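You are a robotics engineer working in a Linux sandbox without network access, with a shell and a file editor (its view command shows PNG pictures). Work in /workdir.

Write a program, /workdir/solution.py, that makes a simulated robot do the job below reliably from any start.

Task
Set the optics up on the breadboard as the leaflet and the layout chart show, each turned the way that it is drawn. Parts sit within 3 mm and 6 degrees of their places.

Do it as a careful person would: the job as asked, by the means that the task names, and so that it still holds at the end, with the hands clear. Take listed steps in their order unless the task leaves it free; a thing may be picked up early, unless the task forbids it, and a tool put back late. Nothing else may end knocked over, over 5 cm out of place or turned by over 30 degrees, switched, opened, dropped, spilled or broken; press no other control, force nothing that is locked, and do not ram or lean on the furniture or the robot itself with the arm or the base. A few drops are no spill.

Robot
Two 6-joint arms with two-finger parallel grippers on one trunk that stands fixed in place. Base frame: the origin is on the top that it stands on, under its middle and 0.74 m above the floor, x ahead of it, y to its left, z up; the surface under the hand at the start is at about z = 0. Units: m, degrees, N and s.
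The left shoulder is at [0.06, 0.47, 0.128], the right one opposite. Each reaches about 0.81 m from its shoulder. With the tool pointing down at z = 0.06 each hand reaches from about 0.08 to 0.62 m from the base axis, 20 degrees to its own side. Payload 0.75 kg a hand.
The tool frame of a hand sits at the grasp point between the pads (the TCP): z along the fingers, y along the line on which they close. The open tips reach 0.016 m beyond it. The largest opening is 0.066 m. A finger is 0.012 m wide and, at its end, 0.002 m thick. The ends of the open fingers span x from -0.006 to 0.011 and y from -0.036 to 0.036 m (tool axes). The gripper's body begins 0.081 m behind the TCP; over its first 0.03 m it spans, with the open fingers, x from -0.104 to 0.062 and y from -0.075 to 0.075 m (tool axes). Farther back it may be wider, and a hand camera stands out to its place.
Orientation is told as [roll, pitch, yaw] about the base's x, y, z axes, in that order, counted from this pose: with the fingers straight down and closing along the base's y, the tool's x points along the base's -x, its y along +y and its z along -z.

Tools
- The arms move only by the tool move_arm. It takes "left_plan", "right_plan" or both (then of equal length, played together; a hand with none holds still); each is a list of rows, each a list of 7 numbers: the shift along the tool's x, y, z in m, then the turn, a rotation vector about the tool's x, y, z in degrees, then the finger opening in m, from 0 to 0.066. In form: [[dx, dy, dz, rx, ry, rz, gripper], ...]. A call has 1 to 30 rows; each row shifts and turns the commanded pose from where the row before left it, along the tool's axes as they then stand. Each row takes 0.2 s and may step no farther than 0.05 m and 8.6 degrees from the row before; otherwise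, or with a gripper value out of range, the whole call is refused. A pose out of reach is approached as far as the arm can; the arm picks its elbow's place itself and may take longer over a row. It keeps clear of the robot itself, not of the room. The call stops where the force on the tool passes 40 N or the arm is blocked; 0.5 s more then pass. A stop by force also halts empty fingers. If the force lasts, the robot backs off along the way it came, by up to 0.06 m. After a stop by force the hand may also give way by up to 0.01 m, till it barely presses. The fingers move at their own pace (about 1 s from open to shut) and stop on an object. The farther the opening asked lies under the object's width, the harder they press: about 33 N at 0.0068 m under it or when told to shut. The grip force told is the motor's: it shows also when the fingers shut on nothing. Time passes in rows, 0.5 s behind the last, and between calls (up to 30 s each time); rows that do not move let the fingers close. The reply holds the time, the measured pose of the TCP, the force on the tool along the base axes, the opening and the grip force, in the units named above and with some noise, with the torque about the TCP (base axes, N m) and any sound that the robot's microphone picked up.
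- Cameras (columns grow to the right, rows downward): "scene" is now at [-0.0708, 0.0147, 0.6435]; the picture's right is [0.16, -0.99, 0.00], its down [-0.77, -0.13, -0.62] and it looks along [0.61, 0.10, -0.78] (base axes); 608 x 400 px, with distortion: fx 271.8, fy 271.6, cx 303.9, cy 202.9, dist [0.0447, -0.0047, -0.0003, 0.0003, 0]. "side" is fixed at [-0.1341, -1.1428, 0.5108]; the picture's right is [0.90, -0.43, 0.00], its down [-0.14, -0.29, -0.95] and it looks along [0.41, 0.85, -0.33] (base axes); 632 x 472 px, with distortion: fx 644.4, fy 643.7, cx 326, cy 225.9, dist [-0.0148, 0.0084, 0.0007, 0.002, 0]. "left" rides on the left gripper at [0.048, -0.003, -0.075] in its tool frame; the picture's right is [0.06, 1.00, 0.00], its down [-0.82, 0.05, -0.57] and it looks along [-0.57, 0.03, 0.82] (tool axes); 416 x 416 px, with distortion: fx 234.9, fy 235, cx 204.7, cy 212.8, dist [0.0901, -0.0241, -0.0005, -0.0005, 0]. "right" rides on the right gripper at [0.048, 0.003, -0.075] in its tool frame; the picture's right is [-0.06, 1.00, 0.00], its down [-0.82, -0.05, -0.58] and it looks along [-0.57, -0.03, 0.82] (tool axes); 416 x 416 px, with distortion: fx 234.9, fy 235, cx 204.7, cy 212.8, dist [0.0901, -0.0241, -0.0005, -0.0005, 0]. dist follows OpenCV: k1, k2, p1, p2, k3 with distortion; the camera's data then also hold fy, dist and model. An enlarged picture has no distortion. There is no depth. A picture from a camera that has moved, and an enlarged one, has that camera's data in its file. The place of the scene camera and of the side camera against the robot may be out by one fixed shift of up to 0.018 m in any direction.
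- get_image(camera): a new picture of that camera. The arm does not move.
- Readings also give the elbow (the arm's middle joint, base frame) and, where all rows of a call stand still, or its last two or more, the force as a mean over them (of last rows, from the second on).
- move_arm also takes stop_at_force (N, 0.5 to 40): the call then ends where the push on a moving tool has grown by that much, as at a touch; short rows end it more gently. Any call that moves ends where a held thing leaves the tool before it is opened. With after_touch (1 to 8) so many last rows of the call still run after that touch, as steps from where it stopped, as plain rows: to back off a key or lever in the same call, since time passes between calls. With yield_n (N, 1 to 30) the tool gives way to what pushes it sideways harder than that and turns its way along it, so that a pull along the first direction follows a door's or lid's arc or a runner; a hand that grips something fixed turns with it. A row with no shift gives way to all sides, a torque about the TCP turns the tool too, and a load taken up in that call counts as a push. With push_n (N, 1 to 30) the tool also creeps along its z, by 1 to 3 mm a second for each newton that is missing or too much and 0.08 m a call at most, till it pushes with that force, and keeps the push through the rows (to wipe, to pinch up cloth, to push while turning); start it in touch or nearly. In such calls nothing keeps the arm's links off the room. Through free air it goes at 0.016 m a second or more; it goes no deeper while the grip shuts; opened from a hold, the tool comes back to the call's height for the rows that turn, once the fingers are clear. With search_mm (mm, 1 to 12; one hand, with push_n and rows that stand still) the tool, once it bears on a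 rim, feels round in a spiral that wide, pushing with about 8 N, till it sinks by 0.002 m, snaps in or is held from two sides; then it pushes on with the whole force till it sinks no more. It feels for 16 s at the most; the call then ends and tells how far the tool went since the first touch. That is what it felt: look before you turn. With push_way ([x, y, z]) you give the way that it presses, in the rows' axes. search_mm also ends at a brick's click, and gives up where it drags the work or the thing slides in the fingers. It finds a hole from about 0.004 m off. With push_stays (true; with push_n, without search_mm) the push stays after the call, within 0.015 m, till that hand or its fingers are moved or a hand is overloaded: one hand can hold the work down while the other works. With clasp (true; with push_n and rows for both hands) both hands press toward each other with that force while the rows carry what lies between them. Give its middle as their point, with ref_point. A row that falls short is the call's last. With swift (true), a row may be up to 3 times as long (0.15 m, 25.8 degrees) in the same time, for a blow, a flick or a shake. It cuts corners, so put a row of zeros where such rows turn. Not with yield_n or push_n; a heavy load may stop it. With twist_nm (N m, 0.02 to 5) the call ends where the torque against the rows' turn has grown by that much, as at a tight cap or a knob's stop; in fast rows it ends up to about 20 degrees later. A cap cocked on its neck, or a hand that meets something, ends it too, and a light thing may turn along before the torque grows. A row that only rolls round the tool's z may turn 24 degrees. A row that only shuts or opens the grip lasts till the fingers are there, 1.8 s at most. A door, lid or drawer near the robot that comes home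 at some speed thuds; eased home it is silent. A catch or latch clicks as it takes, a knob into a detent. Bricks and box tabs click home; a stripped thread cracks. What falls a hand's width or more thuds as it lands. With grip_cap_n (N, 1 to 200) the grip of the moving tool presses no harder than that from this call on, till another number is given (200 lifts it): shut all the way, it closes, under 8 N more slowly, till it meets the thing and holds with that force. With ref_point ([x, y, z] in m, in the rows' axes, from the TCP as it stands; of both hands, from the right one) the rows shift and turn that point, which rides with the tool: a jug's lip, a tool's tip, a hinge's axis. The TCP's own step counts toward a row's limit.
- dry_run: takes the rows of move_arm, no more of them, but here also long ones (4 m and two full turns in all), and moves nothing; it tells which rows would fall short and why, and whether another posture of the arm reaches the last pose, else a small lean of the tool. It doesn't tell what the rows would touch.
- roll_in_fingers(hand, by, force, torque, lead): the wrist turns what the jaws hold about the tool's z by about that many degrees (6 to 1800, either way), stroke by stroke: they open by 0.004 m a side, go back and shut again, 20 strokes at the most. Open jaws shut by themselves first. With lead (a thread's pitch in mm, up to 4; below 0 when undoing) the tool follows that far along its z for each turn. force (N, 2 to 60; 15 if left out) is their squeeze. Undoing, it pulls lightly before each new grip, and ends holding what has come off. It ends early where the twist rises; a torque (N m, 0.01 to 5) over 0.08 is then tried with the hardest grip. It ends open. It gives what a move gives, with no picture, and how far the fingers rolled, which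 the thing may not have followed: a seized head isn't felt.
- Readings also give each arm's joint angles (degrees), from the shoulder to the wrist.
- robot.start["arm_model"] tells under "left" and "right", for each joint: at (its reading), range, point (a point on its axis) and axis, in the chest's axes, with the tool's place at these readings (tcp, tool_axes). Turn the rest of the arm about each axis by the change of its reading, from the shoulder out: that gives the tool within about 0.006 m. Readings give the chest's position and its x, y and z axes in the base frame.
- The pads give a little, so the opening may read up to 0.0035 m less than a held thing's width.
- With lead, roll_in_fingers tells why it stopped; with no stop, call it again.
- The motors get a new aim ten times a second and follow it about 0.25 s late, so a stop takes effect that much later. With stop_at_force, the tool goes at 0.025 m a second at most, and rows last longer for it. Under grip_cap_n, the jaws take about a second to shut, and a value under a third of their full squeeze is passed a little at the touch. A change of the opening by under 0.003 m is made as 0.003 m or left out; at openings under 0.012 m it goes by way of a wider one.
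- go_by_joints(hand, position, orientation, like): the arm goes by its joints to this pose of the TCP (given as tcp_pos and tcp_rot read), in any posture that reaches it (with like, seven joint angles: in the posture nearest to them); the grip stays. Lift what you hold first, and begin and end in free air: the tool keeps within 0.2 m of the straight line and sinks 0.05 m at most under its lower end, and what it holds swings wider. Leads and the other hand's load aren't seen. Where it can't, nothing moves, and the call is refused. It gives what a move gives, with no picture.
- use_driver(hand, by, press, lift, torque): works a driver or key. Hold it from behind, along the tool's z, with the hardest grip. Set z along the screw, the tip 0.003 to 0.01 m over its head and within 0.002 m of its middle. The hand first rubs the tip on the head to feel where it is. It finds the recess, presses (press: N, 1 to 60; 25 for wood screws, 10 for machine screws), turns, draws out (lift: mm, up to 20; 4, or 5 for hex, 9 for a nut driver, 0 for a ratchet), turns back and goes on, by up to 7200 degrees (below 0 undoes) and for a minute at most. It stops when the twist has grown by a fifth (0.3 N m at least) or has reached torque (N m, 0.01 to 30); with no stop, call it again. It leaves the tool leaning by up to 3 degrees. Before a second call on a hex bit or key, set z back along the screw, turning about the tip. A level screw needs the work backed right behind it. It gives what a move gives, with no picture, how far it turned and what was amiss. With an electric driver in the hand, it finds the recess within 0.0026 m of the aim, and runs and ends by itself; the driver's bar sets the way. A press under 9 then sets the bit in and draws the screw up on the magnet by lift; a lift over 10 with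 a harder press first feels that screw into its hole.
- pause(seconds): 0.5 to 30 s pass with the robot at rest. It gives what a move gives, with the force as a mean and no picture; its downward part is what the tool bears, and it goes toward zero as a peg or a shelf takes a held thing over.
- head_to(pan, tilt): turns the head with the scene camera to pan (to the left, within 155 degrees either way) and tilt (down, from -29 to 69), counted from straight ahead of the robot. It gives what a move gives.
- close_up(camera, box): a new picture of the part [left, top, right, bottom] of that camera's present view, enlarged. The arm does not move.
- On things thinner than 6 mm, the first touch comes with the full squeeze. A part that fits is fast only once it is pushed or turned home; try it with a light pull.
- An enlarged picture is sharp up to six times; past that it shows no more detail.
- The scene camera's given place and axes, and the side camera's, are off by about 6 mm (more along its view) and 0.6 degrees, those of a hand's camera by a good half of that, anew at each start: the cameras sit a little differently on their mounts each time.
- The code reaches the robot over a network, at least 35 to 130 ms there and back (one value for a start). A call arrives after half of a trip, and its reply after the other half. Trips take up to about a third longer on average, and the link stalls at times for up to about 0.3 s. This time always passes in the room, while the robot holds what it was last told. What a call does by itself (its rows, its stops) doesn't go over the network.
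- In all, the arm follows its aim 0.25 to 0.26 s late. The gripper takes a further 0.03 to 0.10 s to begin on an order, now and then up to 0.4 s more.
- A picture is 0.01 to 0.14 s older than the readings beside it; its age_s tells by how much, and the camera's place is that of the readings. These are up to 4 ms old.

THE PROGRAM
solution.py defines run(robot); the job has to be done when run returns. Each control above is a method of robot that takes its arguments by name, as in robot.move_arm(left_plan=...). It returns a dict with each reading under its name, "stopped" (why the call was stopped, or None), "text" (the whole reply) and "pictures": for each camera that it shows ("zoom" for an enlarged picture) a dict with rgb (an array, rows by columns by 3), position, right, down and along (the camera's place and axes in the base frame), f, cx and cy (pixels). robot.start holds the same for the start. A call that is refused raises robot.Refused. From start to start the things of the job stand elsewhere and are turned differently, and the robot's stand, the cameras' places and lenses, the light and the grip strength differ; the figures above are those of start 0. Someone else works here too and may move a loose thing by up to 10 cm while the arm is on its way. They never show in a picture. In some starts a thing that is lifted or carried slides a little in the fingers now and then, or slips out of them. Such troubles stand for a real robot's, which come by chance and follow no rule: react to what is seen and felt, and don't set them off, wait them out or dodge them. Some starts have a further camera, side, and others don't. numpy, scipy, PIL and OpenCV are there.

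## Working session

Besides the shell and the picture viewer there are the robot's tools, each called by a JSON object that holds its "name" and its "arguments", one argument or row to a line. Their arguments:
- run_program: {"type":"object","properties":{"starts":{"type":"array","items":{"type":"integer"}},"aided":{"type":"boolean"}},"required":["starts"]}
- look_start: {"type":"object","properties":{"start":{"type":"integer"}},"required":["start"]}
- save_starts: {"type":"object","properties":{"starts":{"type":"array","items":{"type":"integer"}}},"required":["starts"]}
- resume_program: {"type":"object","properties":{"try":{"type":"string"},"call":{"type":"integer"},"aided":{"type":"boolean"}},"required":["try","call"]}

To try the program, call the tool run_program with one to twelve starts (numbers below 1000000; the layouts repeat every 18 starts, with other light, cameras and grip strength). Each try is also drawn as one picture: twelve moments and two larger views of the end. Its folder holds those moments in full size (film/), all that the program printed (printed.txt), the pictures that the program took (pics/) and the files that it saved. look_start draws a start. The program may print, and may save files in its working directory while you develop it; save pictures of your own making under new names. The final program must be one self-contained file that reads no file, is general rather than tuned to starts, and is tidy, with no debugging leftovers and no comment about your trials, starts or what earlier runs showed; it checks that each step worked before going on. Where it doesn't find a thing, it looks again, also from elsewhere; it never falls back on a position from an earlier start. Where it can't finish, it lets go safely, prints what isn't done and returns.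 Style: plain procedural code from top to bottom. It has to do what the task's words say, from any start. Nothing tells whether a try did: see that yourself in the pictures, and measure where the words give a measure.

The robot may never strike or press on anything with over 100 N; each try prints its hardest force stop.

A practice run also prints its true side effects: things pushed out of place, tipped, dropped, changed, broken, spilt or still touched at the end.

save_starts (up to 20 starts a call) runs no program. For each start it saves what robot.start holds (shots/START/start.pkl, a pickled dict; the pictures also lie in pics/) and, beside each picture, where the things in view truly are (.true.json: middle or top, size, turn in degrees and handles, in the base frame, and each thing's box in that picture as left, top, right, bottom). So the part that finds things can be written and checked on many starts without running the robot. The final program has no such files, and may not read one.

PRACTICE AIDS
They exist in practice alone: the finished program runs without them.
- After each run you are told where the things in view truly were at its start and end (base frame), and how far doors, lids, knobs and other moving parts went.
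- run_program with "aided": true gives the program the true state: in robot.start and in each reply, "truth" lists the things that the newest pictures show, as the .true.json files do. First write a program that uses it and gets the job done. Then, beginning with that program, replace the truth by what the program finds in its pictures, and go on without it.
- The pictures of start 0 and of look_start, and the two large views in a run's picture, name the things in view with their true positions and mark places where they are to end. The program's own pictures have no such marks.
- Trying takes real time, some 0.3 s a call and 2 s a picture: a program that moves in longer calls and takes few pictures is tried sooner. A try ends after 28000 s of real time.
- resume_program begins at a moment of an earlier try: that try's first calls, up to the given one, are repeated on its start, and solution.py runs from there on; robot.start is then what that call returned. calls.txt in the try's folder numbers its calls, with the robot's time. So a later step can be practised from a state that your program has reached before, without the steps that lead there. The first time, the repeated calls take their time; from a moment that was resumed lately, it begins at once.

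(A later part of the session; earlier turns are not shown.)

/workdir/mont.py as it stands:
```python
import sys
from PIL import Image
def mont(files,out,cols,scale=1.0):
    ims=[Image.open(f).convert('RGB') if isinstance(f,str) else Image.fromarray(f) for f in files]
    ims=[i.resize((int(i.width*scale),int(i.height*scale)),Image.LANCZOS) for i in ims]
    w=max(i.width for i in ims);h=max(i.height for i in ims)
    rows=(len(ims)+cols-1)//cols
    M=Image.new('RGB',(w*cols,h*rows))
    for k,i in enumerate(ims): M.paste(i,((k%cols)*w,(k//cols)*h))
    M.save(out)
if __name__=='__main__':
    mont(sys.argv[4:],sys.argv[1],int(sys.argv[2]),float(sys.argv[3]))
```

```bash
cd /workdir; cat runs/*_start7/printed.txt; ls runs/*_start7/pics | wc -l
```

```text
/workdir/runs/003_start7 2 ['Refused', 'start']
move_arm 0.39 t 1.6 [] [0.2986, -0.47, 0.2048] [-0.2, 0.7, 0.0] [2.3, 0.4, 1.5] None
time_s: 1.6
left_tcp_pos: [0.3945, 0.4715, 0.2022]
left_tcp_rot: [0.0, 1.1, 0.0]
left_contact_force: [-1.0, -0.2, -1.2]
left_wrist_torque: [-0.02, -0.01, 0.0]
left_gripper_width: 0.066
left_grip_force: 0.1
left_joint angles: [-0.2, -3.7, 0.0, 99.3, 0.0, 85.6, -0.3]
left_elbow: [0.1001, 0.47, 0.4312]
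right_tcp_pos: [0.2986, -0.47, 0.2048]
right_tcp_rot: [-0.2, 0.7, 0.0]
right_contact_force: [2.3, 0.4, 1.5]
right_wrist_torque: [0.01, -0.06, 0.0]
right_gripper_width: 0.066
right_grip_force: 0.0
right_joint angles: [0.2, -22.2, 0.0, 116.7, -0.2, 86.2, 0.1]
right_elbow: [0.0023, -0.47, 0.428]
right joints allow a turn about the tool's z of: [170.0, -170.0]
chest position: [0.0001, -0.0001, 0.128]
chest axes: [[1.0, 0.0, 0.0], [0.0, 1.0, 0.0], [0.0, 0.0, 1.0]]
head pan, tilt: [0.2, 59.2]
dict_keys(['stopped', 'text', 'time_s', 'left_tcp_pos', 'left_tcp_rot', 'left_contact_force', 'left_wrist_torque', 'left_gripper_width', 'left_grip_force', 'left_joint angles', 'left_elbow', 'right_tcp_pos', 'right_tcp_rot', 'right_contact_force', 'right_wrist_torque', 'right_gripper_width', 'right_grip_force', 'right_joint angles', 'right_elbow', "right joints allow a turn about the tool's z of", 'chest position', 'chest axes', 'head pan, tilt', 'pictures'])
move_arm 0.17 t 2.3 [] [0.2973, -0.47, 0.2043] [-0.2, 0.8, 0.0] [2.8, -0.3, 0.8] None
move_arm 0.17 t 3.1 [] [0.2972, -0.47, 0.2042] [-0.2, 0.8, 0.0] [1.7, 0.1, 1.6] None
pause 0.28 t 4.6 [] [0.297, -0.47, 0.2041] [-0.2, 0.8, 0.0] [2.7, -0.7, 1.5] None
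move_arm 0.17 t 5.4 [] [0.2967, -0.4699, 0.2041] [-0.2, 0.9, 0.0] [0.5, -1.2, 1.4] None
move_arm 0.38 t 6.2 [] [0.2963, -0.469, 0.2045] [-0.2, 0.8, 0.0] [2.3, -0.8, 1.3] None
move_arm 0.18 t 6.9 [] [0.2962, -0.4683, 0.2042] [-0.2, 0.8, 0.0] [2.1, -1.3, 1.4] None
move_arm 0.2 t 7.7 [] [0.2959, -0.4666, 0.2042] [-0.2, 0.9, 0.0] [0.9, -0.7, 0.2] None
move_arm 0.19 t 8.4 [] [0.2958, -0.4646, 0.2043] [-0.2, 0.9, 0.0] [1.7, -0.7, 0.6] None
move_arm 0.18 t 9.2 [] [0.2959, -0.4639, 0.2044] [-0.2, 0.9, 0.0] [1.3, -0.5, 2.3] None
move_arm 0.18 t 9.9 [] [0.2959, -0.4639, 0.2043] [-0.2, 0.9, 0.0] [0.5, -0.2, 0.1] None
move_arm 0.18 t 10.7 [] [0.2958, -0.4639, 0.2043] [-0.2, 0.9, 0.0] [0.5, 0.5, 0.6] None
move_arm 0.3 t 11.5 [] [0.2958, -0.4639, 0.2043] [-0.2, 0.9, 0.0] [0.8, 0.6, 0.8] None
move_arm 0.19 t 12.2 [] [0.2956, -0.4647, 0.2041] [-0.2, 0.9, 0.0] [0.6, -0.2, 0.6] None
move_arm 0.18 t 13.0 [] [0.2957, -0.4659, 0.2043] [-0.2, 0.9, 0.1] [0.9, 1.0, 0.2] None
move_arm 0.2 t 13.7 [] [0.2958, -0.4669, 0.2041] [-0.2, 0.9, 0.1] [1.1, 0.7, 0.8] None
move_arm 1.45 t 20.3 [] [0.2918, -0.4117, 0.2016] [-0.4, 1.3, 0.0] [-1.9, -0.9, -0.9] None
get_image 0.54 t None ['right'] None None None None
get_image 0.41 t None ['scene'] None None None None
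close_up 0.25 t None ['zoom'] None None None None
(416, 416, 3)
go_by_joints 0.49 t 21.9 [] [0.2979, -0.2036, 0.1922] [-0.4, 1.5, 30.2] [-1.9, -2.6, -1.1] None
time_s: 21.9
left_tcp_pos: [0.3949, 0.4715, 0.2025]
left_tcp_rot: [0.0, 1.1, 0.0]
left_contact_force: [-0.3, -0.4, -0.5]
left_wrist_torque: [-0.01, -0.01, 0.01]
left_gripper_width: 0.066
left_grip_force: 0.1
left_joint angles: [-0.2, -3.6, 0.0, 99.1, 0.0, 85.6, -0.3]
left_elbow: [0.1001, 0.47, 0.4312]
right_tcp_pos: [0.2979, -0.2036, 0.1922]
right_tcp_rot: [-0.4, 1.5, 30.2]
right_contact_force: [-1.9, -2.6, -1.1]
right_wrist_torque: [0.0, 0.02, 0.02]
right_gripper_width: 0.066
right_grip_force: 0.2
right_joint angles: [48.2, 0.9, 0.0, 95.8, 0.1, 84.9, 17.9]
right_elbow: [0.103, -0.422, 0.4271]
chest position: [0.0001, -0.0001, 0.128]
chest axes: [[1.0, 0.0, 0.0], [0.0, 1.0, 0.0], [0.0, 0.0, 1.0]]
head pan, tilt: [0.2, 59.2]
go_by_joints 0.22 t 22.6 [] [0.2981, -0.2034, 0.1931] [-0.4, 1.4, 30.2] [-2.4, -2.8, -2.1] None
go_by_joints 0.19 t 23.4 [] [0.298, -0.2035, 0.1936] [-0.4, 1.4, 30.2] [-1.5, -2.9, -1.8] None
head_to 0.28 t 24.5 [] [0.2983, -0.2031, 0.1944] [-0.4, 1.3, 30.2] [-2.1, -3.1, -2.1] None
time_s: 24.5
left_tcp_pos: [0.395, 0.4715, 0.2025]
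left_tcp_rot: [0.0, 1.1, 0.0]
left_contact_force: [-1.1, 1.2, 0.8]
left_wrist_torque: [0.0, 0.02, 0.0]
left_gripper_width: 0.066
left_grip_force: 0.0
left_joint angles: [-0.2, -3.6, 0.0, 99.1, 0.0, 85.6, -0.3]
left_elbow: [0.101, 0.4701, 0.4311]
right_tcp_pos: [0.2983, -0.2031, 0.1944]
right_tcp_rot: [-0.4, 1.3, 30.2]
right_contact_force: [-2.1, -3.1, -2.1]
right_wrist_torque: [0.03, -0.01, 0.04]
right_gripper_width: 0.066
right_grip_force: 0.1
right_joint angles: [48.2, 1.0, 0.0, 95.3, 0.1, 85.1, 18.0]
right_elbow: [0.103, -0.422, 0.4271]
chest position: [0.0001, -0.0001, 0.128]
chest axes: [[1.0, 0.0, 0.0], [0.0, 1.0, 0.0], [0.0, 0.0, 1.0]]
head pan, tilt: [0.0, 55.1]
dry_run 0.09 t None [] None None None None
right hand would fall short: row 1 (row 1: the arm is stretched; short by 0.192 m and 0.0 degrees; no clear posture reaches the last pose from here)
mm 0.28403258323669434
14
```

```bash
mkdir -p /workdir/dev; cd /workdir; cat > dev/lib.py <<'E'
import numpy as np, cv2, pickle, json, glob
from scipy.spatial.transform import Rotation as Rot
R0=np.diag([-1.,1,-1])
def rpy(r): return Rot.from_euler('xyz',r,degrees=True).as_matrix()@R0
def to_rpy(R): return Rot.from_matrix(R@R0).as_euler('xyz',degrees=True)
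def pose(R,p):
    T=np.eye(4);T[:3,:3]=R;T[:3,3]=p;return T
def reading(r,h): return pose(rpy(r[h+'_tcp_rot']),r[h+'_tcp_pos'])
def camT(p):
    R=np.stack([p['right'],p['down'],p['along']],1); u,_,v=np.linalg.svd(R)
    return pose(u@v,p['position'])
def project(p,X,T=None):
    T=camT(p) if T is None else T
    c=(np.asarray(X,float)-T[:3,3])@T[:3,:3]
    x=c[...,0]/c[...,2];y=c[...,1]/c[...,2]
    d=p.get('dist')
    if d is not None:
        r2=x*x+y*y;k=1+d[0]*r2+d[1]*r2**2+d[4]*r2**3
        x,y=x*k+2*d[2]*x*y+d[3]*(r2+2*x*x),y*k+d[2]*(r2+2*y*y)+2*d[3]*x*y
    return np.stack([p['f']*x+p['cx'],p.get('fy',p['f'])*y+p['cy']],-1)
def rows_to(Ta,Tb,g,step=0.03,ang=7):
    D=np.linalg.inv(Ta)@Tb
    rv=Rot.from_matrix(D[:3,:3]).as_rotvec()
    n=int(max(1,np.ceil(np.linalg.norm(D[:3,3])/step),np.ceil(np.degrees(np.linalg.norm(rv))/ang)))
    rows=[]
    for i in range(n):
        Ri=Rot.from_rotvec(rv*i/n).as_matrix()
        rows.append([*map(float,Ri.T@D[:3,3]/n),*map(float,np.degrees(rv)/n),g])
    return rows
def zoom_at(robot,cam,base,X,half,T=None):
    uv=project(base,X,T); H,W=base['rgb'].shape[:2]
    hw=half*W/H
    u=np.clip(uv[0],hw,W-hw);v=np.clip(uv[1],half,H-half)
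    return robot.close_up(camera=cam,box=[float(u-hw),float(v-half),float(u+hw),float(v+half)])['pictures']['zoom']
E
cat > solution.py <<'E'
import sys; sys.path.insert(0,'/workdir/dev')
from lib import *
def run(robot):
    D=[]
    r=robot.head_to(pan=0,tilt=58)
    base=robot.get_image(camera='scene')['pictures']['scene']
    D.append(('scene','base',base,r))
    for t in robot.start['truth']:
        D.append(('scene',t['name'],zoom_at(robot,'scene',base,t['centre'],30),r))
    for x in (0.27,0.36,0.45):
        for y in (0.2,0.05,-0.1):
            D.append(('scene','board',zoom_at(robot,'scene',base,[x,y,0.02],33),r))
    for h,ps in (('left',[([0.36,0.25,0.2],[0,0,-60]),([0.33,0.1,0.2],[0,0,0]),([0.33,0.1,0.2],[0,20,0]),([0.3,0.1,0.2],[0,0,-90]),([0.39,0.47,0.25],[0,0,0])]),('right',[([0.33,-0.1,0.2],[0,0,0]),([0.33,-0.1,0.2],[0,0,60]),([0.33,-0.1,0.2],[0,20,0])])):
        for p,o in ps:
            try: r=robot.go_by_joints(hand=h,position=p,orientation=o)
            except robot.Refused as e: print(e); continue
            r=robot.pause(seconds=0.5)
            print(r[h+'_tcp_pos'],r[h+'_tcp_rot'],r[h+'_joint angles'])
            D.append((h,'base',robot.get_image(camera=h)['pictures'][h],r))
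            D.append(('scene','grip',zoom_at(robot,'scene',base,np.array(p)+[0,0,.08],100),r))
    pickle.dump(D,open('D.pkl','wb'))
E
```

```text
(no output)
```

{"name": "run_program", "arguments": {
  "starts": [7],
  "aided": true
}}

```text
start 7: the program ran to its end; ended at 25 s after 59 calls; force stops 0; side effects: none; picture: runs/004_start7/film.png
truly, at the start (base frame, m): fibre collimator middle [0.185, -0.417, 0.039], turned -104.0 degrees; half-wave plate middle [0.207, 0.295, 0.041], turned 30.0 degrees; brass iris middle [0.538, -0.037, 0.045], turned 43.0 degrees; silver mirror middle [0.204, 0.437, 0.012], turned 7.0 degrees; silver mirror middle [0.247, -0.499, 0.019], turned -16.0 degrees; silver mirror middle [0.348, 0.062, 0.029], turned -15.0 degrees; quarter-wave plate middle [0.202, -0.142, 0.041], turned 119.0 degrees; focusing lens middle [0.383, 0.151, 0.053], turned -52.0 degrees; red photodiode middle [0.511, 0.08, 0.047], turned 86.0 degrees; beam dump middle [0.289, -0.381, 0.039], turned -97.0 degrees; optical isolator middle [0.102, -0.178, 0.013], turned 128.0 degrees; splitter cube middle [0.259, 0.534, 0.015], turned 38.0 degrees; vapour cell middle [0.128, -0.278, 0.014], turned -31.0 degrees; magnetic shield middle [0.484, 0.484, 0.017], turned 43.0 degrees; filter block middle [0.42, -0.37, 0.018], turned -41.0 degrees; leaflet middle [0.659, 0.283, 0.133], turned -90.0 degrees
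truly, at the end (base frame, m): fibre collimator middle [0.185, -0.417, 0.039], turned -104.0 degrees; half-wave plate middle [0.207, 0.295, 0.041], turned 30.0 degrees; brass iris middle [0.538, -0.037, 0.045], turned 43.0 degrees; silver mirror middle [0.204, 0.437, 0.012], turned 7.0 degrees; silver mirror middle [0.247, -0.499, 0.019], turned -16.0 degrees; silver mirror middle [0.348, 0.062, 0.029], turned -15.0 degrees; quarter-wave plate middle [0.202, -0.142, 0.041], turned 119.0 degrees; focusing lens middle [0.383, 0.151, 0.053], turned -52.0 degrees; red photodiode middle [0.511, 0.08, 0.047], turned 86.0 degrees; beam dump middle [0.289, -0.381, 0.039], turned -97.0 degrees; optical isolator middle [0.102, -0.178, 0.013], turned 128.0 degrees; splitter cube middle [0.259, 0.534, 0.015], turned 38.0 degrees; vapour cell middle [0.128, -0.278, 0.014], turned -31.0 degrees; magnetic shield middle [0.484, 0.484, 0.017], turned 43.0 degrees; filter block middle [0.42, -0.37, 0.018], turned -41.0 degrees; leaflet middle [0.659, 0.283, 0.133], turned -90.0 degrees
[0.3583, 0.2539, 0.1931] [-0.6, 1.4, -59.3] [35.9, 3.0, 0.0, 93.0, 0.0, 85.5, -23.4]
[0.3298, 0.1031, 0.1912] [1.0, 0.8, -0.1] [53.6, 20.3, 0.0, 69.2, 0.1, 91.8, 53.5]
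[0.3291, 0.1015, 0.1918] [1.1, 20.7, 0.7] [47.6, 30.7, 0.0, 54.9, 15.4, 108.8, 51.1]
[0.3021, 0.1004, 0.1864] [-1.2, 1.7, -89.4] [56.8, 18.0, 0.0, 73.7, 0.1, 90.4, -32.7]
[0.3914, 0.4683, 0.2428] [0.1, 1.3, -0.4] [0.4, -4.4, 0.0, 92.4, -0.1, 93.4, -0.1]
[0.3288, -0.1025, 0.1915] [-1.3, 0.9, 0.2] [53.8, 20.5, 0.0, 69.0, 0.0, 92.1, 53.6]
[0.3296, -0.1022, 0.1915] [0.0, 1.4, 59.7] [53.8, 20.5, 0.0, 68.9, -0.1, 92.0, -5.9]
[0.3279, -0.0996, 0.1913] [-1.1, 20.7, 0.1] [47.9, 31.0, 0.0, 54.5, 15.3, 109.0, 50.7]
```

```bash
cd /workdir; python - <<'E'
import pickle,glob
from mont import mont
D=pickle.load(open(sorted(glob.glob('runs/*/D.pkl'))[-1],'rb'))
print([(i,d[0],d[1]) for i,d in enumerate(D)])
mont([d[2]['rgb'][:,130:480] for d in D[1:16]],'/tmp/a.png',5)
mont([d[2]['rgb'] for d in D if d[0]!='scene'],'/tmp/b.png',4)
mont([d[2]['rgb'] for d in D if d[1]=='grip'],'/tmp/c.png',3)
E
```

```text
[(0, 'scene', 'base'), (1, 'scene', 'fibre collimator'), (2, 'scene', 'half-wave plate'), (3, 'scene', 'brass iris'), (4, 'scene', 'silver mirror'), (5, 'scene', 'silver mirror'), (6, 'scene', 'silver mirror'), (7, 'scene', 'quarter-wave plate'), (8, 'scene', 'focusing lens'), (9, 'scene', 'red photodiode'), (10, 'scene', 'beam dump'), (11, 'scene', 'optical isolator'), (12, 'scene', 'splitter cube'), (13, 'scene', 'vapour cell'), (14, 'scene', 'magnetic shield'), (15, 'scene', 'filter block'), (16, 'scene', 'leaflet'), (17, 'scene', 'board'), (18, 'scene', 'board'), (19, 'scene', 'board'), (20, 'scene', 'board'), (21, 'scene', 'board'), (22, 'scene', 'board'), (23, 'scene', 'board'), (24, 'scene', 'board'), (25, 'scene', 'board'), (26, 'left', 'base'), (27, 'scene', 'grip'), (28, 'left', 'base'), (29, 'scene', 'grip'), (30, 'left', 'base'), (31, 'scene', 'grip'), (32, 'left', 'base'),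 (33, 'scene', 'grip'), (34, 'left', 'base'), (35, 'scene', 'grip'), (36, 'right', 'base'), (37, 'scene', 'grip'), (38, 'right', 'base'), (39, 'scene', 'grip'), (40, 'right', 'base'), (41, 'scene', 'grip')]
```

View /tmp/a.png

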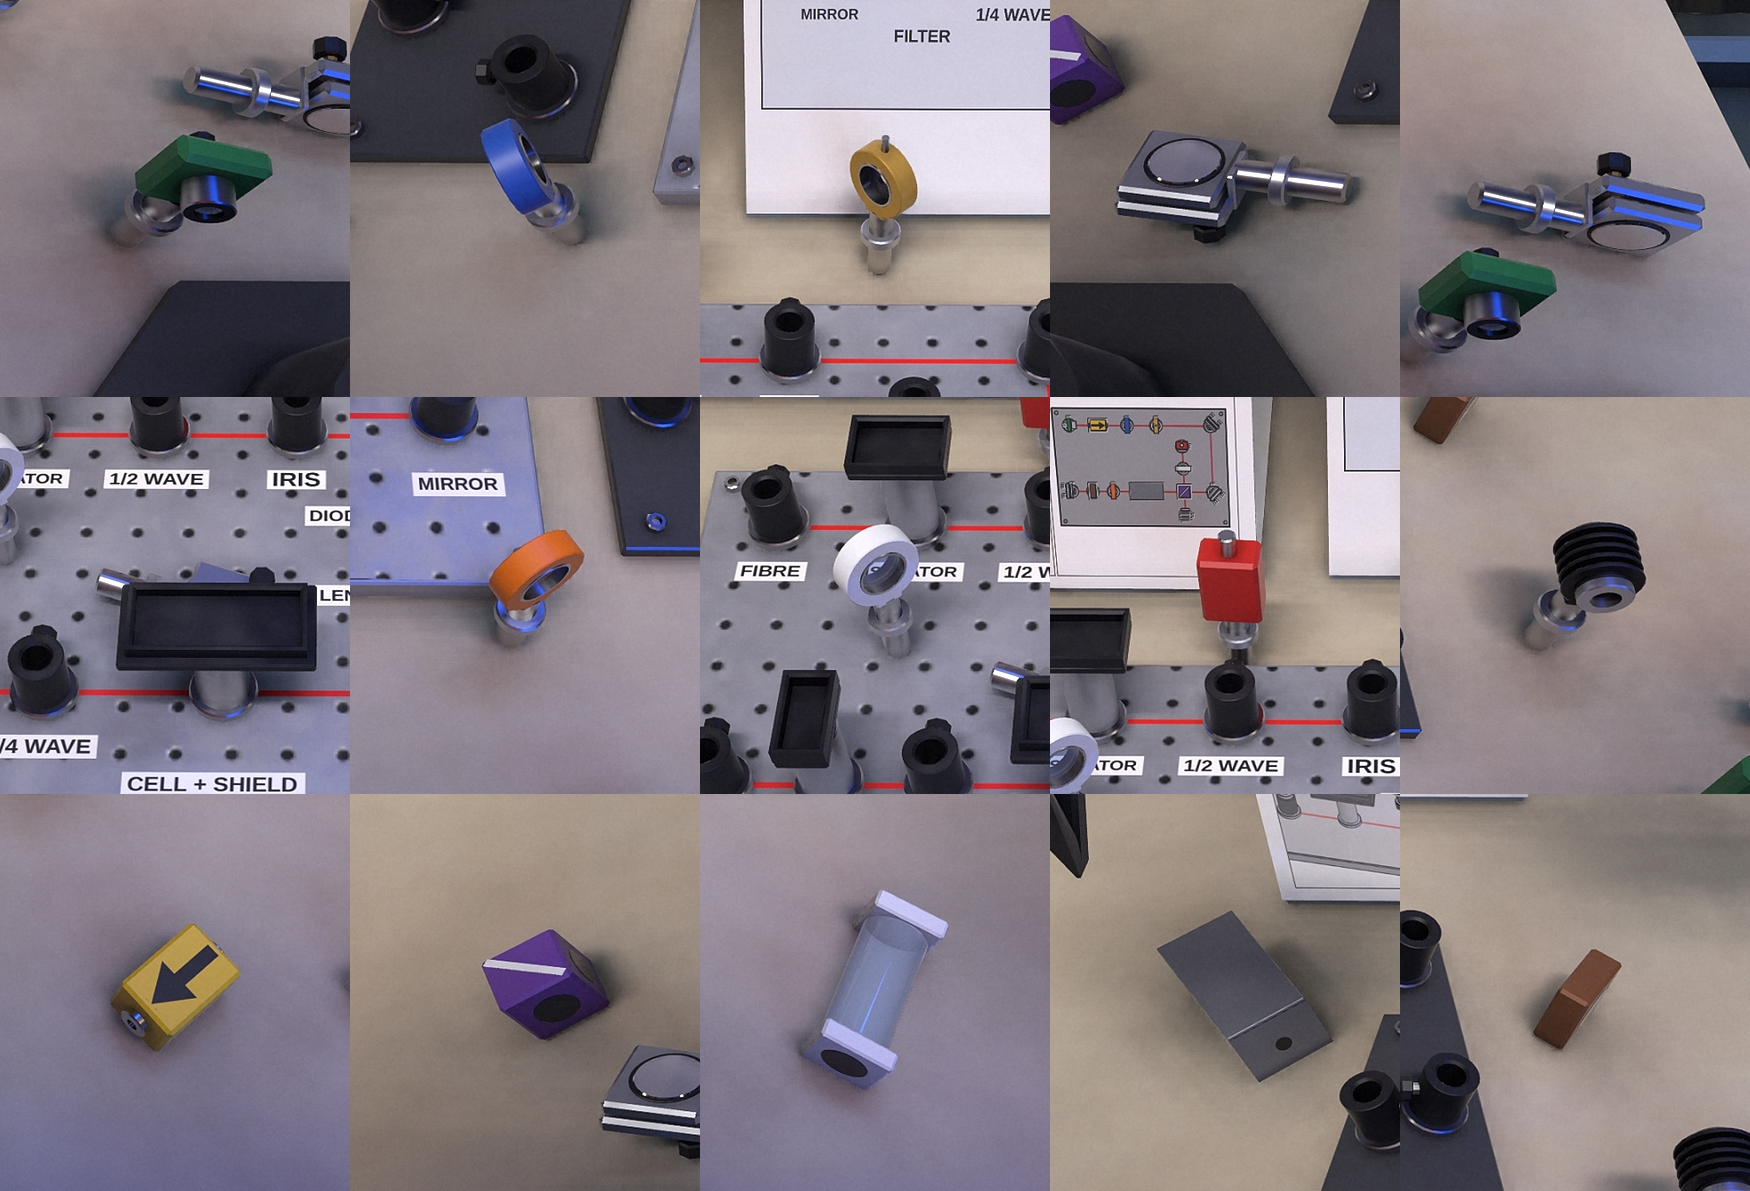

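View /tmp/b.png

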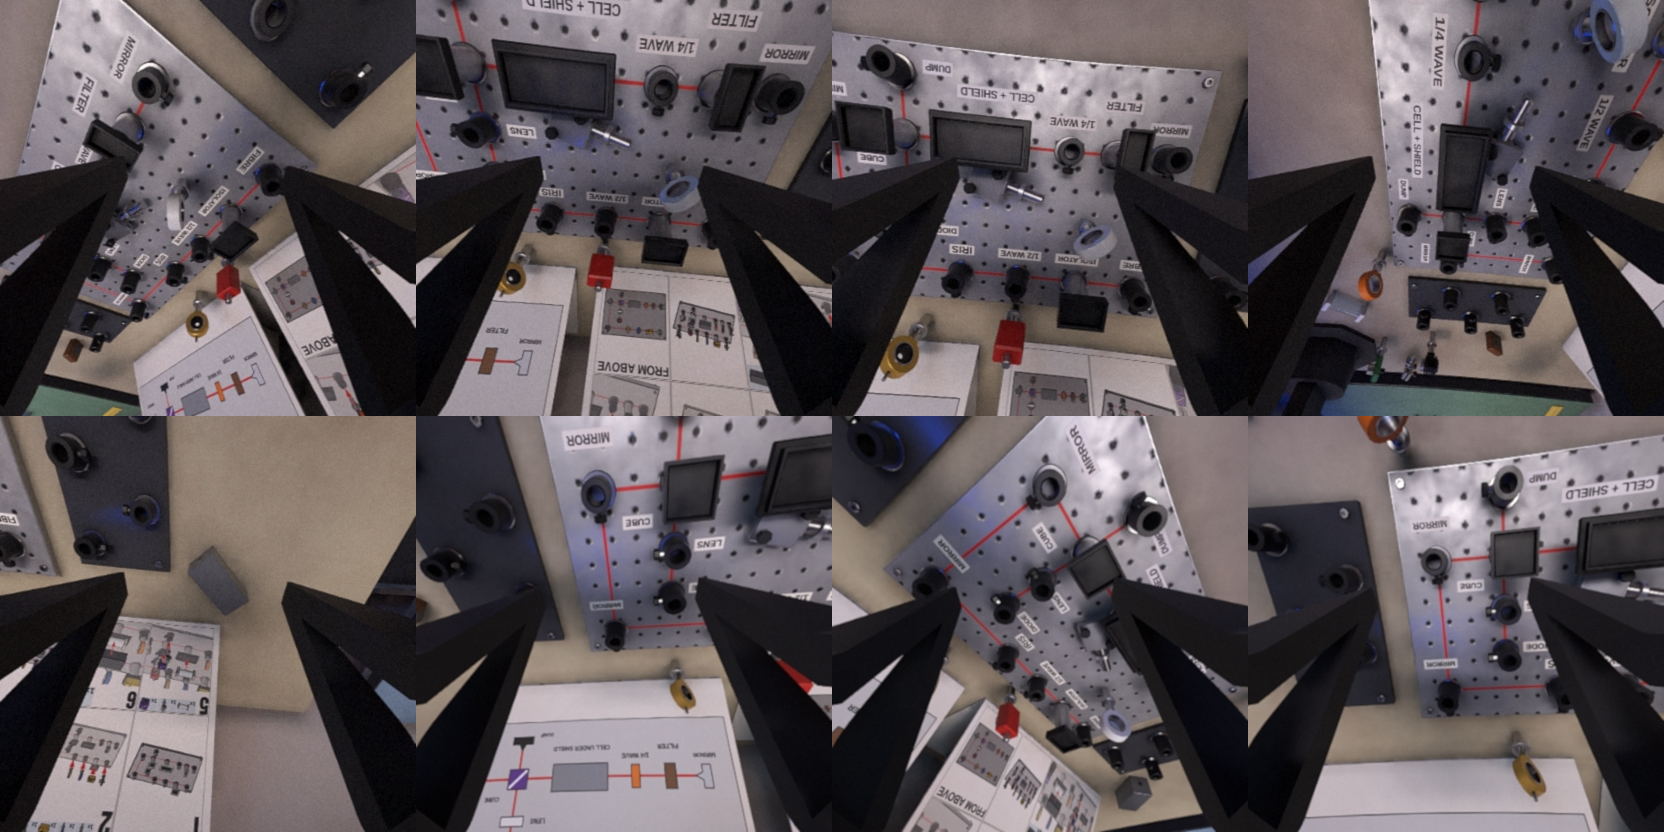

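View /tmp/c.png

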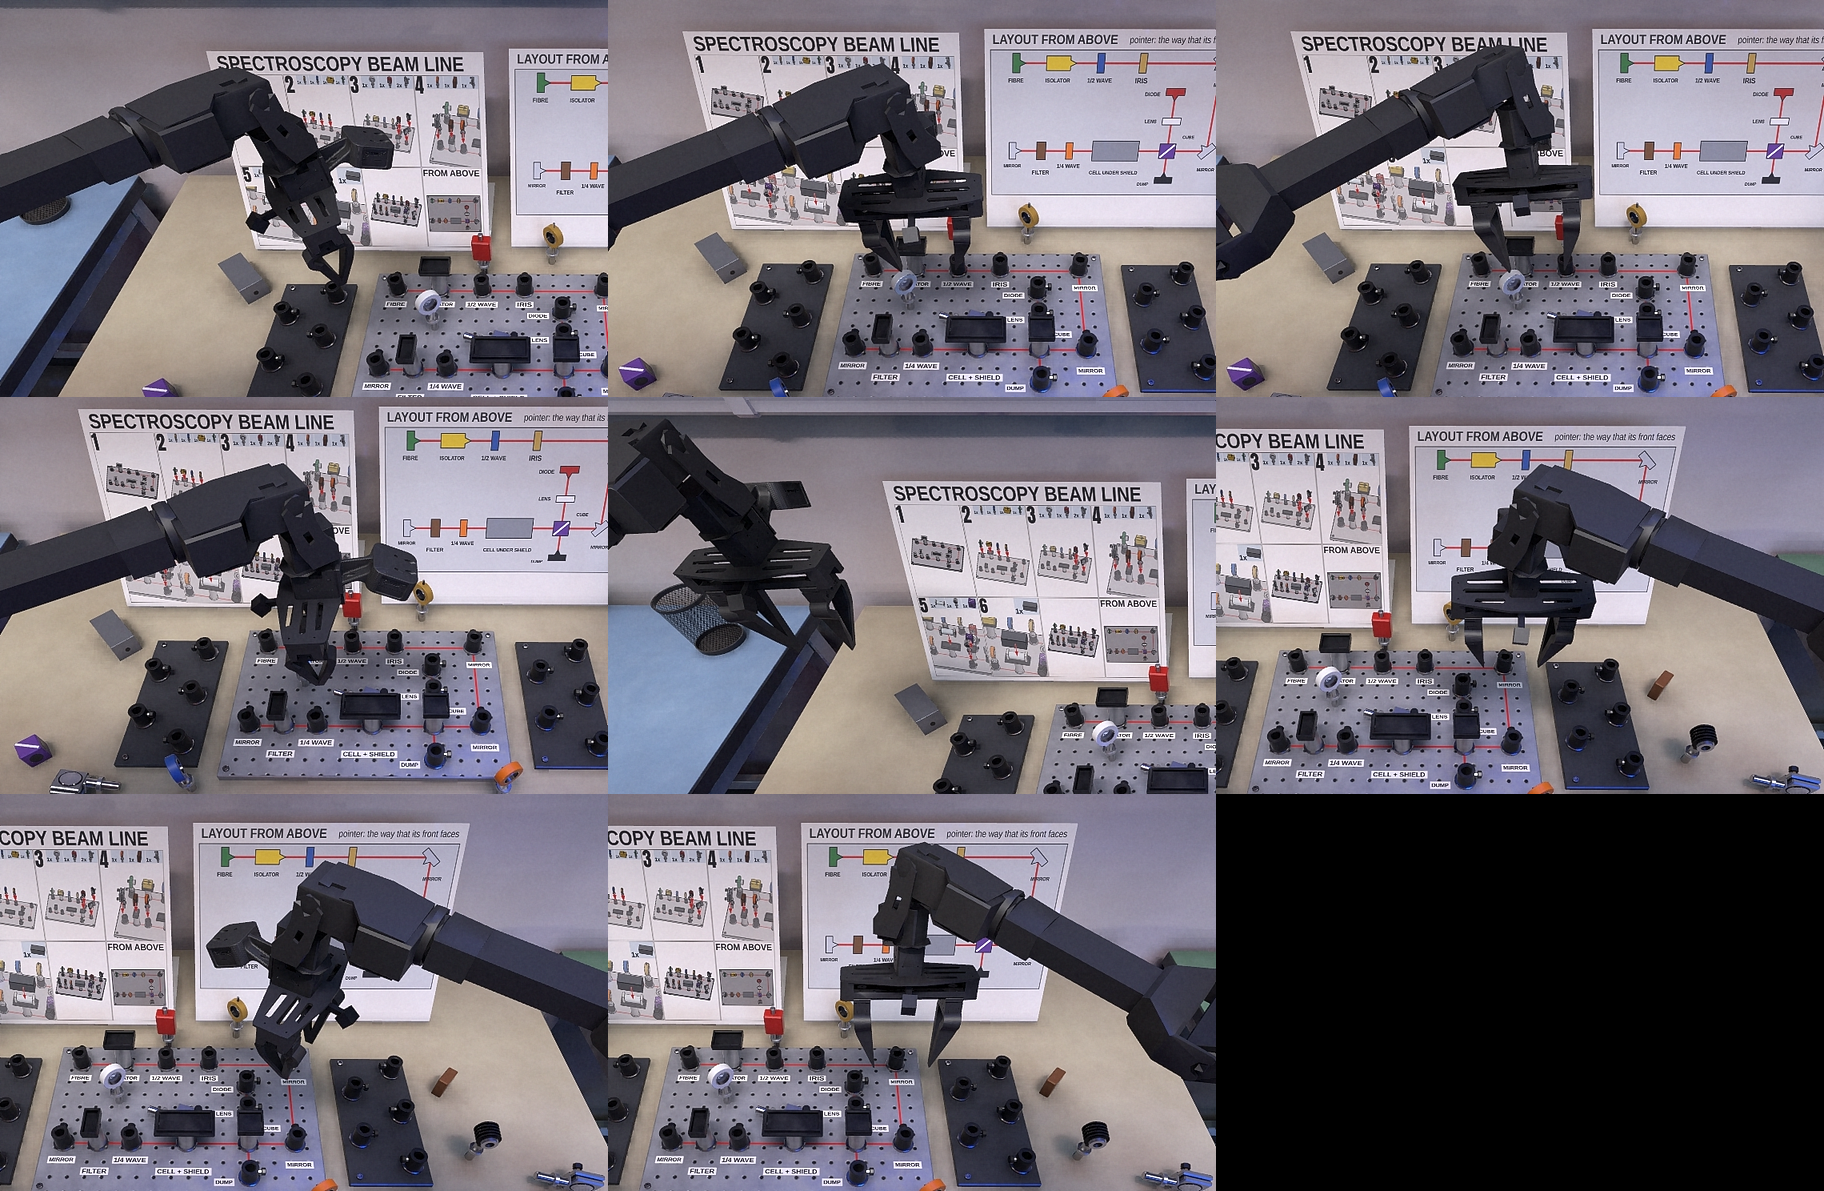

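```bash
cd /workdir; cat > dev/t1.py <<'E'
from lib import *
D=pickle.load(open('/workdir/runs/004_start7/D.pkl','rb'))
def ortho(pics,z,x0,x1,y0,y1,res):
    xs=np.arange(x1,x0,-res);ys=np.arange(y1,y0,-res)
    X=np.stack([*np.meshgrid(xs,ys,indexing='ij'),np.full((len(xs),len(ys)),z)],-1)
    acc=np.zeros(X.shape);w=np.zeros(X.shape[:2])
    for p in pics:
        uv=project(p,X).astype('f4')
        im=cv2.remap(p['rgb'],uv[...,0],uv[...,1],cv2.INTER_LINEAR)
        H,W=p['rgb'].shape[:2]
        m=np.clip(np.minimum(np.minimum(uv[...,0],W-1-uv[...,0]),np.minimum(uv[...,1],H-1-uv[...,1])),0,50)
        acc+=im*m[...,None];w+=m
    return (acc/np.maximum(w,1e-6)[...,None]).astype('u1')
im=ortho([d[2] for d in D[1:26]],0.013,0.2,0.52,-0.22,0.3,0.0003)
cv2.imwrite('/tmp/a.png',im[...,::-1]);print(im.shape)
E
cd dev; python t1.py
```

```text
(1067, 1734, 3)
```

View /tmp/a.png

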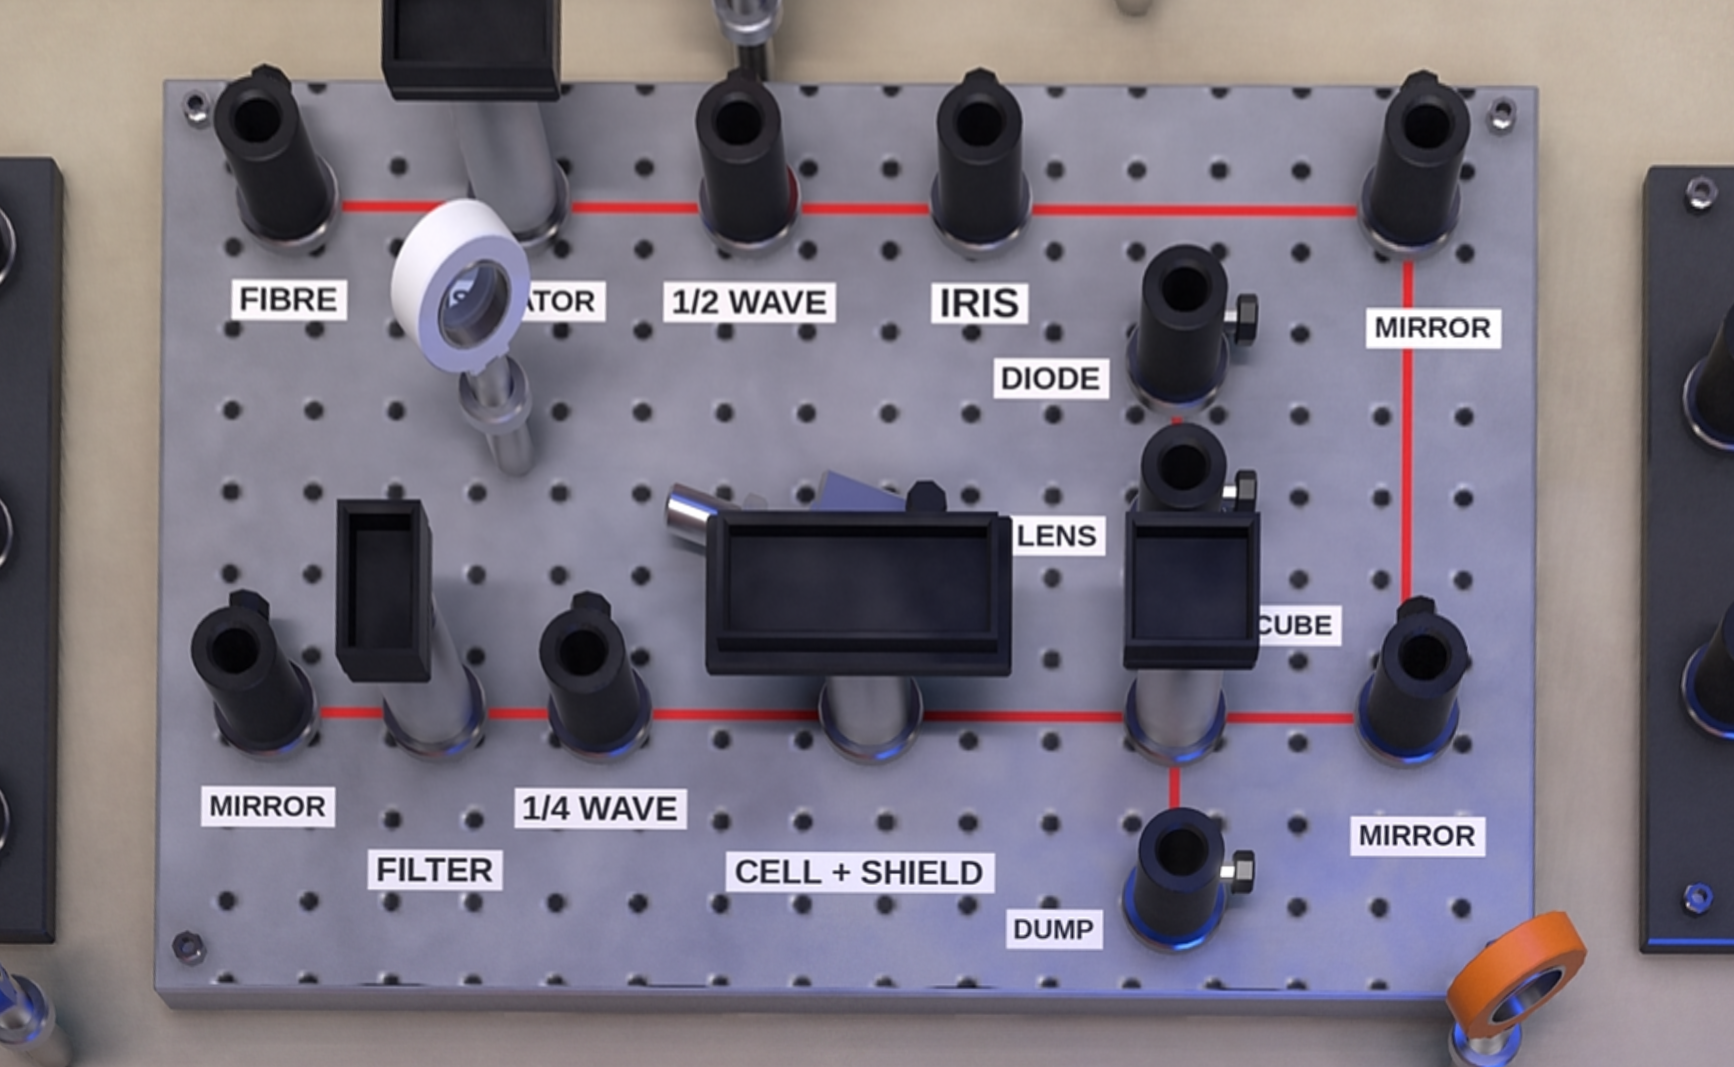

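```bash
cd /workdir; cat >> dev/lib.py <<'E'
def Rz(a):
    c,s=np.cos(a),np.sin(a);return np.array([[c,-s,0],[s,c,0],[0,0,1.]])
def Ry(a):
    c,s=np.cos(a),np.sin(a);return np.array([[c,0,s],[0,1.,0],[-s,0,c]])
SH={'left':np.array([.06,.47,.128]),'right':np.array([.06,-.47,.128])}
def fk(h,q):
    A=Rz(q[0]);B=A@Ry(q[1]);C=B@Ry(q[2]);R=C@Rz(q[3])@Ry(q[4])@Rz(q[5])
    return pose(R,SH[h]+B@[.05955,0,.3]+.3*C[:,2]+.1997*R[:,2])
def ik(h,T):
    w=T[:3,3]-.1997*T[:3,2]-SH[h];az=np.arctan2(w[1],w[0]);d=np.linalg.norm(w);L=np.hypot(.05955,.3)
    if d>L+.3-1e-4: return None
    up=np.arctan2(np.hypot(w[0],w[1]),w[2])-np.arccos((d*d+L*L-.09)/(2*d*L))
    el=np.pi-np.arccos((L*L+.09-d*d)/(2*L*.3));o=np.arctan2(.05955,.3)
    q1=up-o;q2=el+o
    M=(Rz(az)@Ry(q1+q2)).T@T[:3,:3]
    return np.array([az,q1,q2,np.arctan2(M[1,2],M[0,2]),np.arccos(M[2,2]),np.arctan2(M[2,1],-M[2,0])])
def joints(r,h):
    j=np.radians(r[h+'_joint angles']);s=-1 if h=='left' else 1
    return np.array([s*j[0],j[1],j[3],s*j[4],j[5],s*j[6]])
E
cat > solution.py <<'E'
import sys,time; sys.path.insert(0,'/workdir/dev')
from lib import *
def run(robot):
    D=[];t0=time.time();rng=np.random.default_rng(1)
    for h in SH: 
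        r=robot.go_by_joints(hand=h,position=[.3,SH[h][1],.3],orientation=[0,0,0])
    r=robot.head_to(pan=0,tilt=60)
    base=robot.get_image(camera='scene')['pictures']['scene']
    D.append(('scene','base',base,r))
    for x in (0.24,0.4):
        for y in (0.3,0.05,-0.2):
            D.append(('scene','board',zoom_at(robot,'scene',base,[x,y,0.02],50),r))
    for h in SH:
        s=1 if h=='left' else -1
        cmd=pose(R0,[.3,SH[h][1],.3]);n=0
        while n<30:
            p=np.array([rng.uniform(.15,.38),s*rng.uniform(-.08,.25),rng.uniform(.17,.24)])
            R=Rz(np.radians(-s*50+rng.uniform(-150,150)))@R0@Ry(np.radians(rng.uniform(-35,35)))@Rot.from_euler('x',rng.uniform(-10,10),degrees=True).as_matrix()
            T=pose(R,p);q=ik(h,T)
            if q is None or q[4]>2.1 or q[4]<.5 or abs(q[5])>2.7 or q[2]<.6: continue
            c=T@[.048,0,-.075,1];a=R@[-.57,0,.82];g=c[:3]-a*c[2]/a[2]
            if a[2]>-.6 or abs(g[0]-.34)>.1 or abs(g[1]-.04)>.17: continue
            try: r=robot.go_by_joints(hand=h,position=list(p),orientation=list(to_rpy(R)),like=list(np.degrees([-s*q[0],q[1],0,q[2],-s*q[3],q[4],-s*q[5]])))
            except robot.Refused as e: print(e); continue
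            r0=r;r=robot.pause(seconds=0.5);n+=1
            D.append((h,T,robot.get_image(camera=h)['pictures'][h],r,r0))
        robot.go_by_joints(hand=h,position=[.3,SH[h][1],.3],orientation=[0,0,0])
    pickle.dump(D,open('D.pkl','wb'))
    print('wall',t0,time.time())
E
```

```text
(no output)
```

{"name": "run_program", "arguments": {
  "starts": [7,6,14]
}}

```text
start 7: the program ran to its end; ended at 194 s after 192 calls; force stops 0; side effects: none; picture: runs/005_start7/film.png
truly, at the start (base frame, m): fibre collimator middle [0.185, -0.417, 0.039], turned -104.0 degrees; half-wave plate middle [0.207, 0.295, 0.041], turned 30.0 degrees; brass iris middle [0.538, -0.037, 0.045], turned 43.0 degrees; silver mirror middle [0.204, 0.437, 0.012], turned 7.0 degrees; silver mirror middle [0.247, -0.499, 0.019], turned -16.0 degrees; silver mirror middle [0.348, 0.062, 0.029], turned -15.0 degrees; quarter-wave plate middle [0.202, -0.142, 0.041], turned 119.0 degrees; focusing lens middle [0.383, 0.151, 0.053], turned -52.0 degrees; red photodiode middle [0.511, 0.08, 0.047], turned 86.0 degrees; beam dump middle [0.289, -0.381, 0.039], turned -97.0 degrees; optical isolator middle [0.102, -0.178, 0.013], turned 128.0 degrees; splitter cube middle [0.259, 0.534, 0.015], turned 38.0 degrees; vapour cell middle [0.128, -0.278, 0.014], turned -31.0 degrees; magnetic shield middle [0.484, 0.484, 0.017], turned 43.0 degrees; filter block middle [0.42, -0.37, 0.018], turned -41.0 degrees; leaflet middle [0.659, 0.283, 0.133], turned -90.0 degrees
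truly, at the end (base frame, m): fibre collimator middle [0.185, -0.417, 0.039], turned -104.0 degrees; half-wave plate middle [0.207, 0.295, 0.041], turned 30.0 degrees; brass iris middle [0.538, -0.037, 0.045], turned 43.0 degrees; silver mirror middle [0.204, 0.437, 0.012], turned 7.0 degrees; silver mirror middle [0.247, -0.499, 0.019], turned -16.0 degrees; silver mirror middle [0.348, 0.062, 0.029], turned -15.0 degrees; quarter-wave plate middle [0.202, -0.142, 0.041], turned 119.0 degrees; focusing lens middle [0.383, 0.151, 0.053], turned -52.0 degrees; red photodiode middle [0.511, 0.08, 0.047], turned 86.0 degrees; beam dump middle [0.289, -0.381, 0.039], turned -97.0 degrees; optical isolator middle [0.102, -0.178, 0.013], turned 128.0 degrees; splitter cube middle [0.259, 0.534, 0.015], turned 38.0 degrees; vapour cell middle [0.128, -0.278, 0.014], turned -31.0 degrees; magnetic shield middle [0.484, 0.484, 0.017], turned 43.0 degrees; filter block middle [0.42, -0.37, 0.018], turned -41.0 degrees; leaflet middle [0.659, 0.283, 0.133], turned -90.0 degrees
wall 1798388802.7343335 1798388900.287588

start 6: the program ran to its end; ended at 202 s after 192 calls; force stops 0; side effects: none; picture: runs/005_start6/film.png
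truly, at the start (base frame, m): fibre collimator middle [0.531, -0.142, 0.039], turned -80.0 degrees; half-wave plate middle [0.234, 0.243, 0.053], turned 145.0 degrees; brass iris middle [0.53, -0.06, 0.045], turned 15.0 degrees; silver mirror middle [0.224, 0.4, 0.019], turned -7.0 degrees; silver mirror middle [0.204, -0.136, 0.019], turned -179.0 degrees; silver mirror middle [0.523, 0.219, 0.012], turned -154.0 degrees; quarter-wave plate middle [0.418, -0.058, 0.053], turned 173.0 degrees; focusing lens middle [0.421, 0.401, 0.049], turned -85.0 degrees; red photodiode middle [0.2, 0.35, 0.047], turned 135.0 degrees; beam dump middle [0.381, -0.334, 0.039], turned -145.0 degrees; optical isolator middle [0.457, -0.335, 0.013], turned 33.0 degrees; splitter cube middle [0.399, 0.623, 0.015], turned -9.0 degrees; vapour cell middle [0.121, -0.226, 0.014], turned -63.0 degrees; magnetic shield middle [0.401, 0.545, 0.017], turned -4.0 degrees; filter block middle [0.342, -0.393, 0.018], turned -79.0 degrees; layout chart middle [0.669, -0.125, 0.133], turned -90.0 degrees
truly, at the end (base frame, m): fibre collimator middle [0.531, -0.142, 0.039], turned -80.0 degrees; half-wave plate middle [0.234, 0.243, 0.053], turned 145.0 degrees; brass iris middle [0.53, -0.06, 0.045], turned 15.0 degrees; silver mirror middle [0.224, 0.4, 0.019], turned -7.0 degrees; silver mirror middle [0.204, -0.136, 0.019], turned -179.0 degrees; silver mirror middle [0.523, 0.219, 0.012], turned -154.0 degrees; quarter-wave plate middle [0.418, -0.058, 0.053], turned 173.0 degrees; focusing lens middle [0.421, 0.401, 0.049], turned -85.0 degrees; red photodiode middle [0.2, 0.35, 0.047], turned 135.0 degrees; beam dump middle [0.381, -0.334, 0.039], turned -145.0 degrees; optical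 isolator middle [0.457, -0.335, 0.013], turned 33.0 degrees; splitter cube middle [0.399, 0.623, 0.015], turned -9.0 degrees; vapour cell middle [0.121, -0.226, 0.014], turned -63.0 degrees; magnetic shield middle [0.401, 0.545, 0.017], turned -4.0 degrees; filter block middle [0.342, -0.393, 0.018], turned -79.0 degrees; leaflet middle [0.642, 0.333, 0.133], turned -88.0 degrees
wall 1798388803.1973925 1798388901.845727

start 14: the program ran to its end; ended at 194 s after 192 calls; force stops 0; side effects: none; picture: runs/005_start14/film.png
truly, at the start (base frame, m): fibre collimator middle [0.167, -0.263, 0.039], turned -176.0 degrees; half-wave plate middle [0.453, 0.461, 0.041], turned 114.0 degrees; brass iris middle [0.312, -0.381, 0.045], turned 150.0 degrees; silver mirror middle [0.255, 0.068, 0.029], turned 65.0 degrees; silver mirror middle [0.423, 0.011, 0.029], turned 8.0 degrees; silver mirror middle [0.52, 0.476, 0.019], turned -162.0 degrees; quarter-wave plate middle [0.461, -0.085, 0.053], turned 26.0 degrees; focusing lens middle [0.369, 0.236, 0.053], turned 141.0 degrees; red photodiode middle [0.273, 0.206, 0.059], turned 52.0 degrees; beam dump middle [0.188, -0.38, 0.039], turned -70.0 degrees; optical isolator middle [0.255, -0.46, 0.013], turned -126.0 degrees; splitter cube middle [0.344, 0.532, 0.015], turned 27.0 degrees; vapour cell middle [0.433, -0.458, 0.014], turned 38.0 degrees; magnetic shield middle [0.492, 0.57, 0.017], turned 108.0 degrees; filter block middle [0.43, -0.339, 0.018], turned -139.0 degrees; leaflet middle [0.669, 0.275, 0.133], turned -90.0 degrees
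truly, at the end (base frame, m): fibre collimator middle [0.167, -0.263, 0.039], turned -176.0 degrees; half-wave plate middle [0.453, 0.461, 0.041], turned 114.0 degrees; brass iris middle [0.312, -0.381, 0.045], turned 150.0 degrees; silver mirror middle [0.255, 0.068, 0.029], turned 65.0 degrees; silver mirror middle [0.423, 0.011, 0.029], turned 8.0 degrees; silver mirror middle [0.52, 0.476, 0.019], turned -162.0 degrees; quarter-wave plate middle [0.461, -0.085, 0.053], turned 26.0 degrees; focusing lens middle [0.369, 0.236, 0.053], turned 141.0 degrees; red photodiode middle [0.273, 0.206, 0.059], turned 52.0 degrees; beam dump middle [0.188, -0.38, 0.039], turned -70.0 degrees; optical isolator middle [0.255, -0.46, 0.013], turned -126.0 degrees; splitter cube middle [0.344, 0.532, 0.015], turned 27.0 degrees; vapour cell middle [0.433, -0.458, 0.014], turned 38.0 degrees; magnetic shield middle [0.492, 0.57, 0.017], turned 108.0 degrees; filter block middle [0.43, -0.339, 0.018], turned -139.0 degrees
wall 1798388801.6029038 1798388899.1108146
```

```bash
cd /workdir; tail -n 3 runs/00[5-7]*/printed.txt
```

```text
==> runs/005_start14/printed.txt <==
wall 1798388801.6029038 1798388899.1108146

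==> runs/005_start6/printed.txt <==
wall 1798388803.1973925 1798388901.845727

==> runs/005_start7/printed.txt <==
wall 1798388802.7343335 1798388900.287588
```

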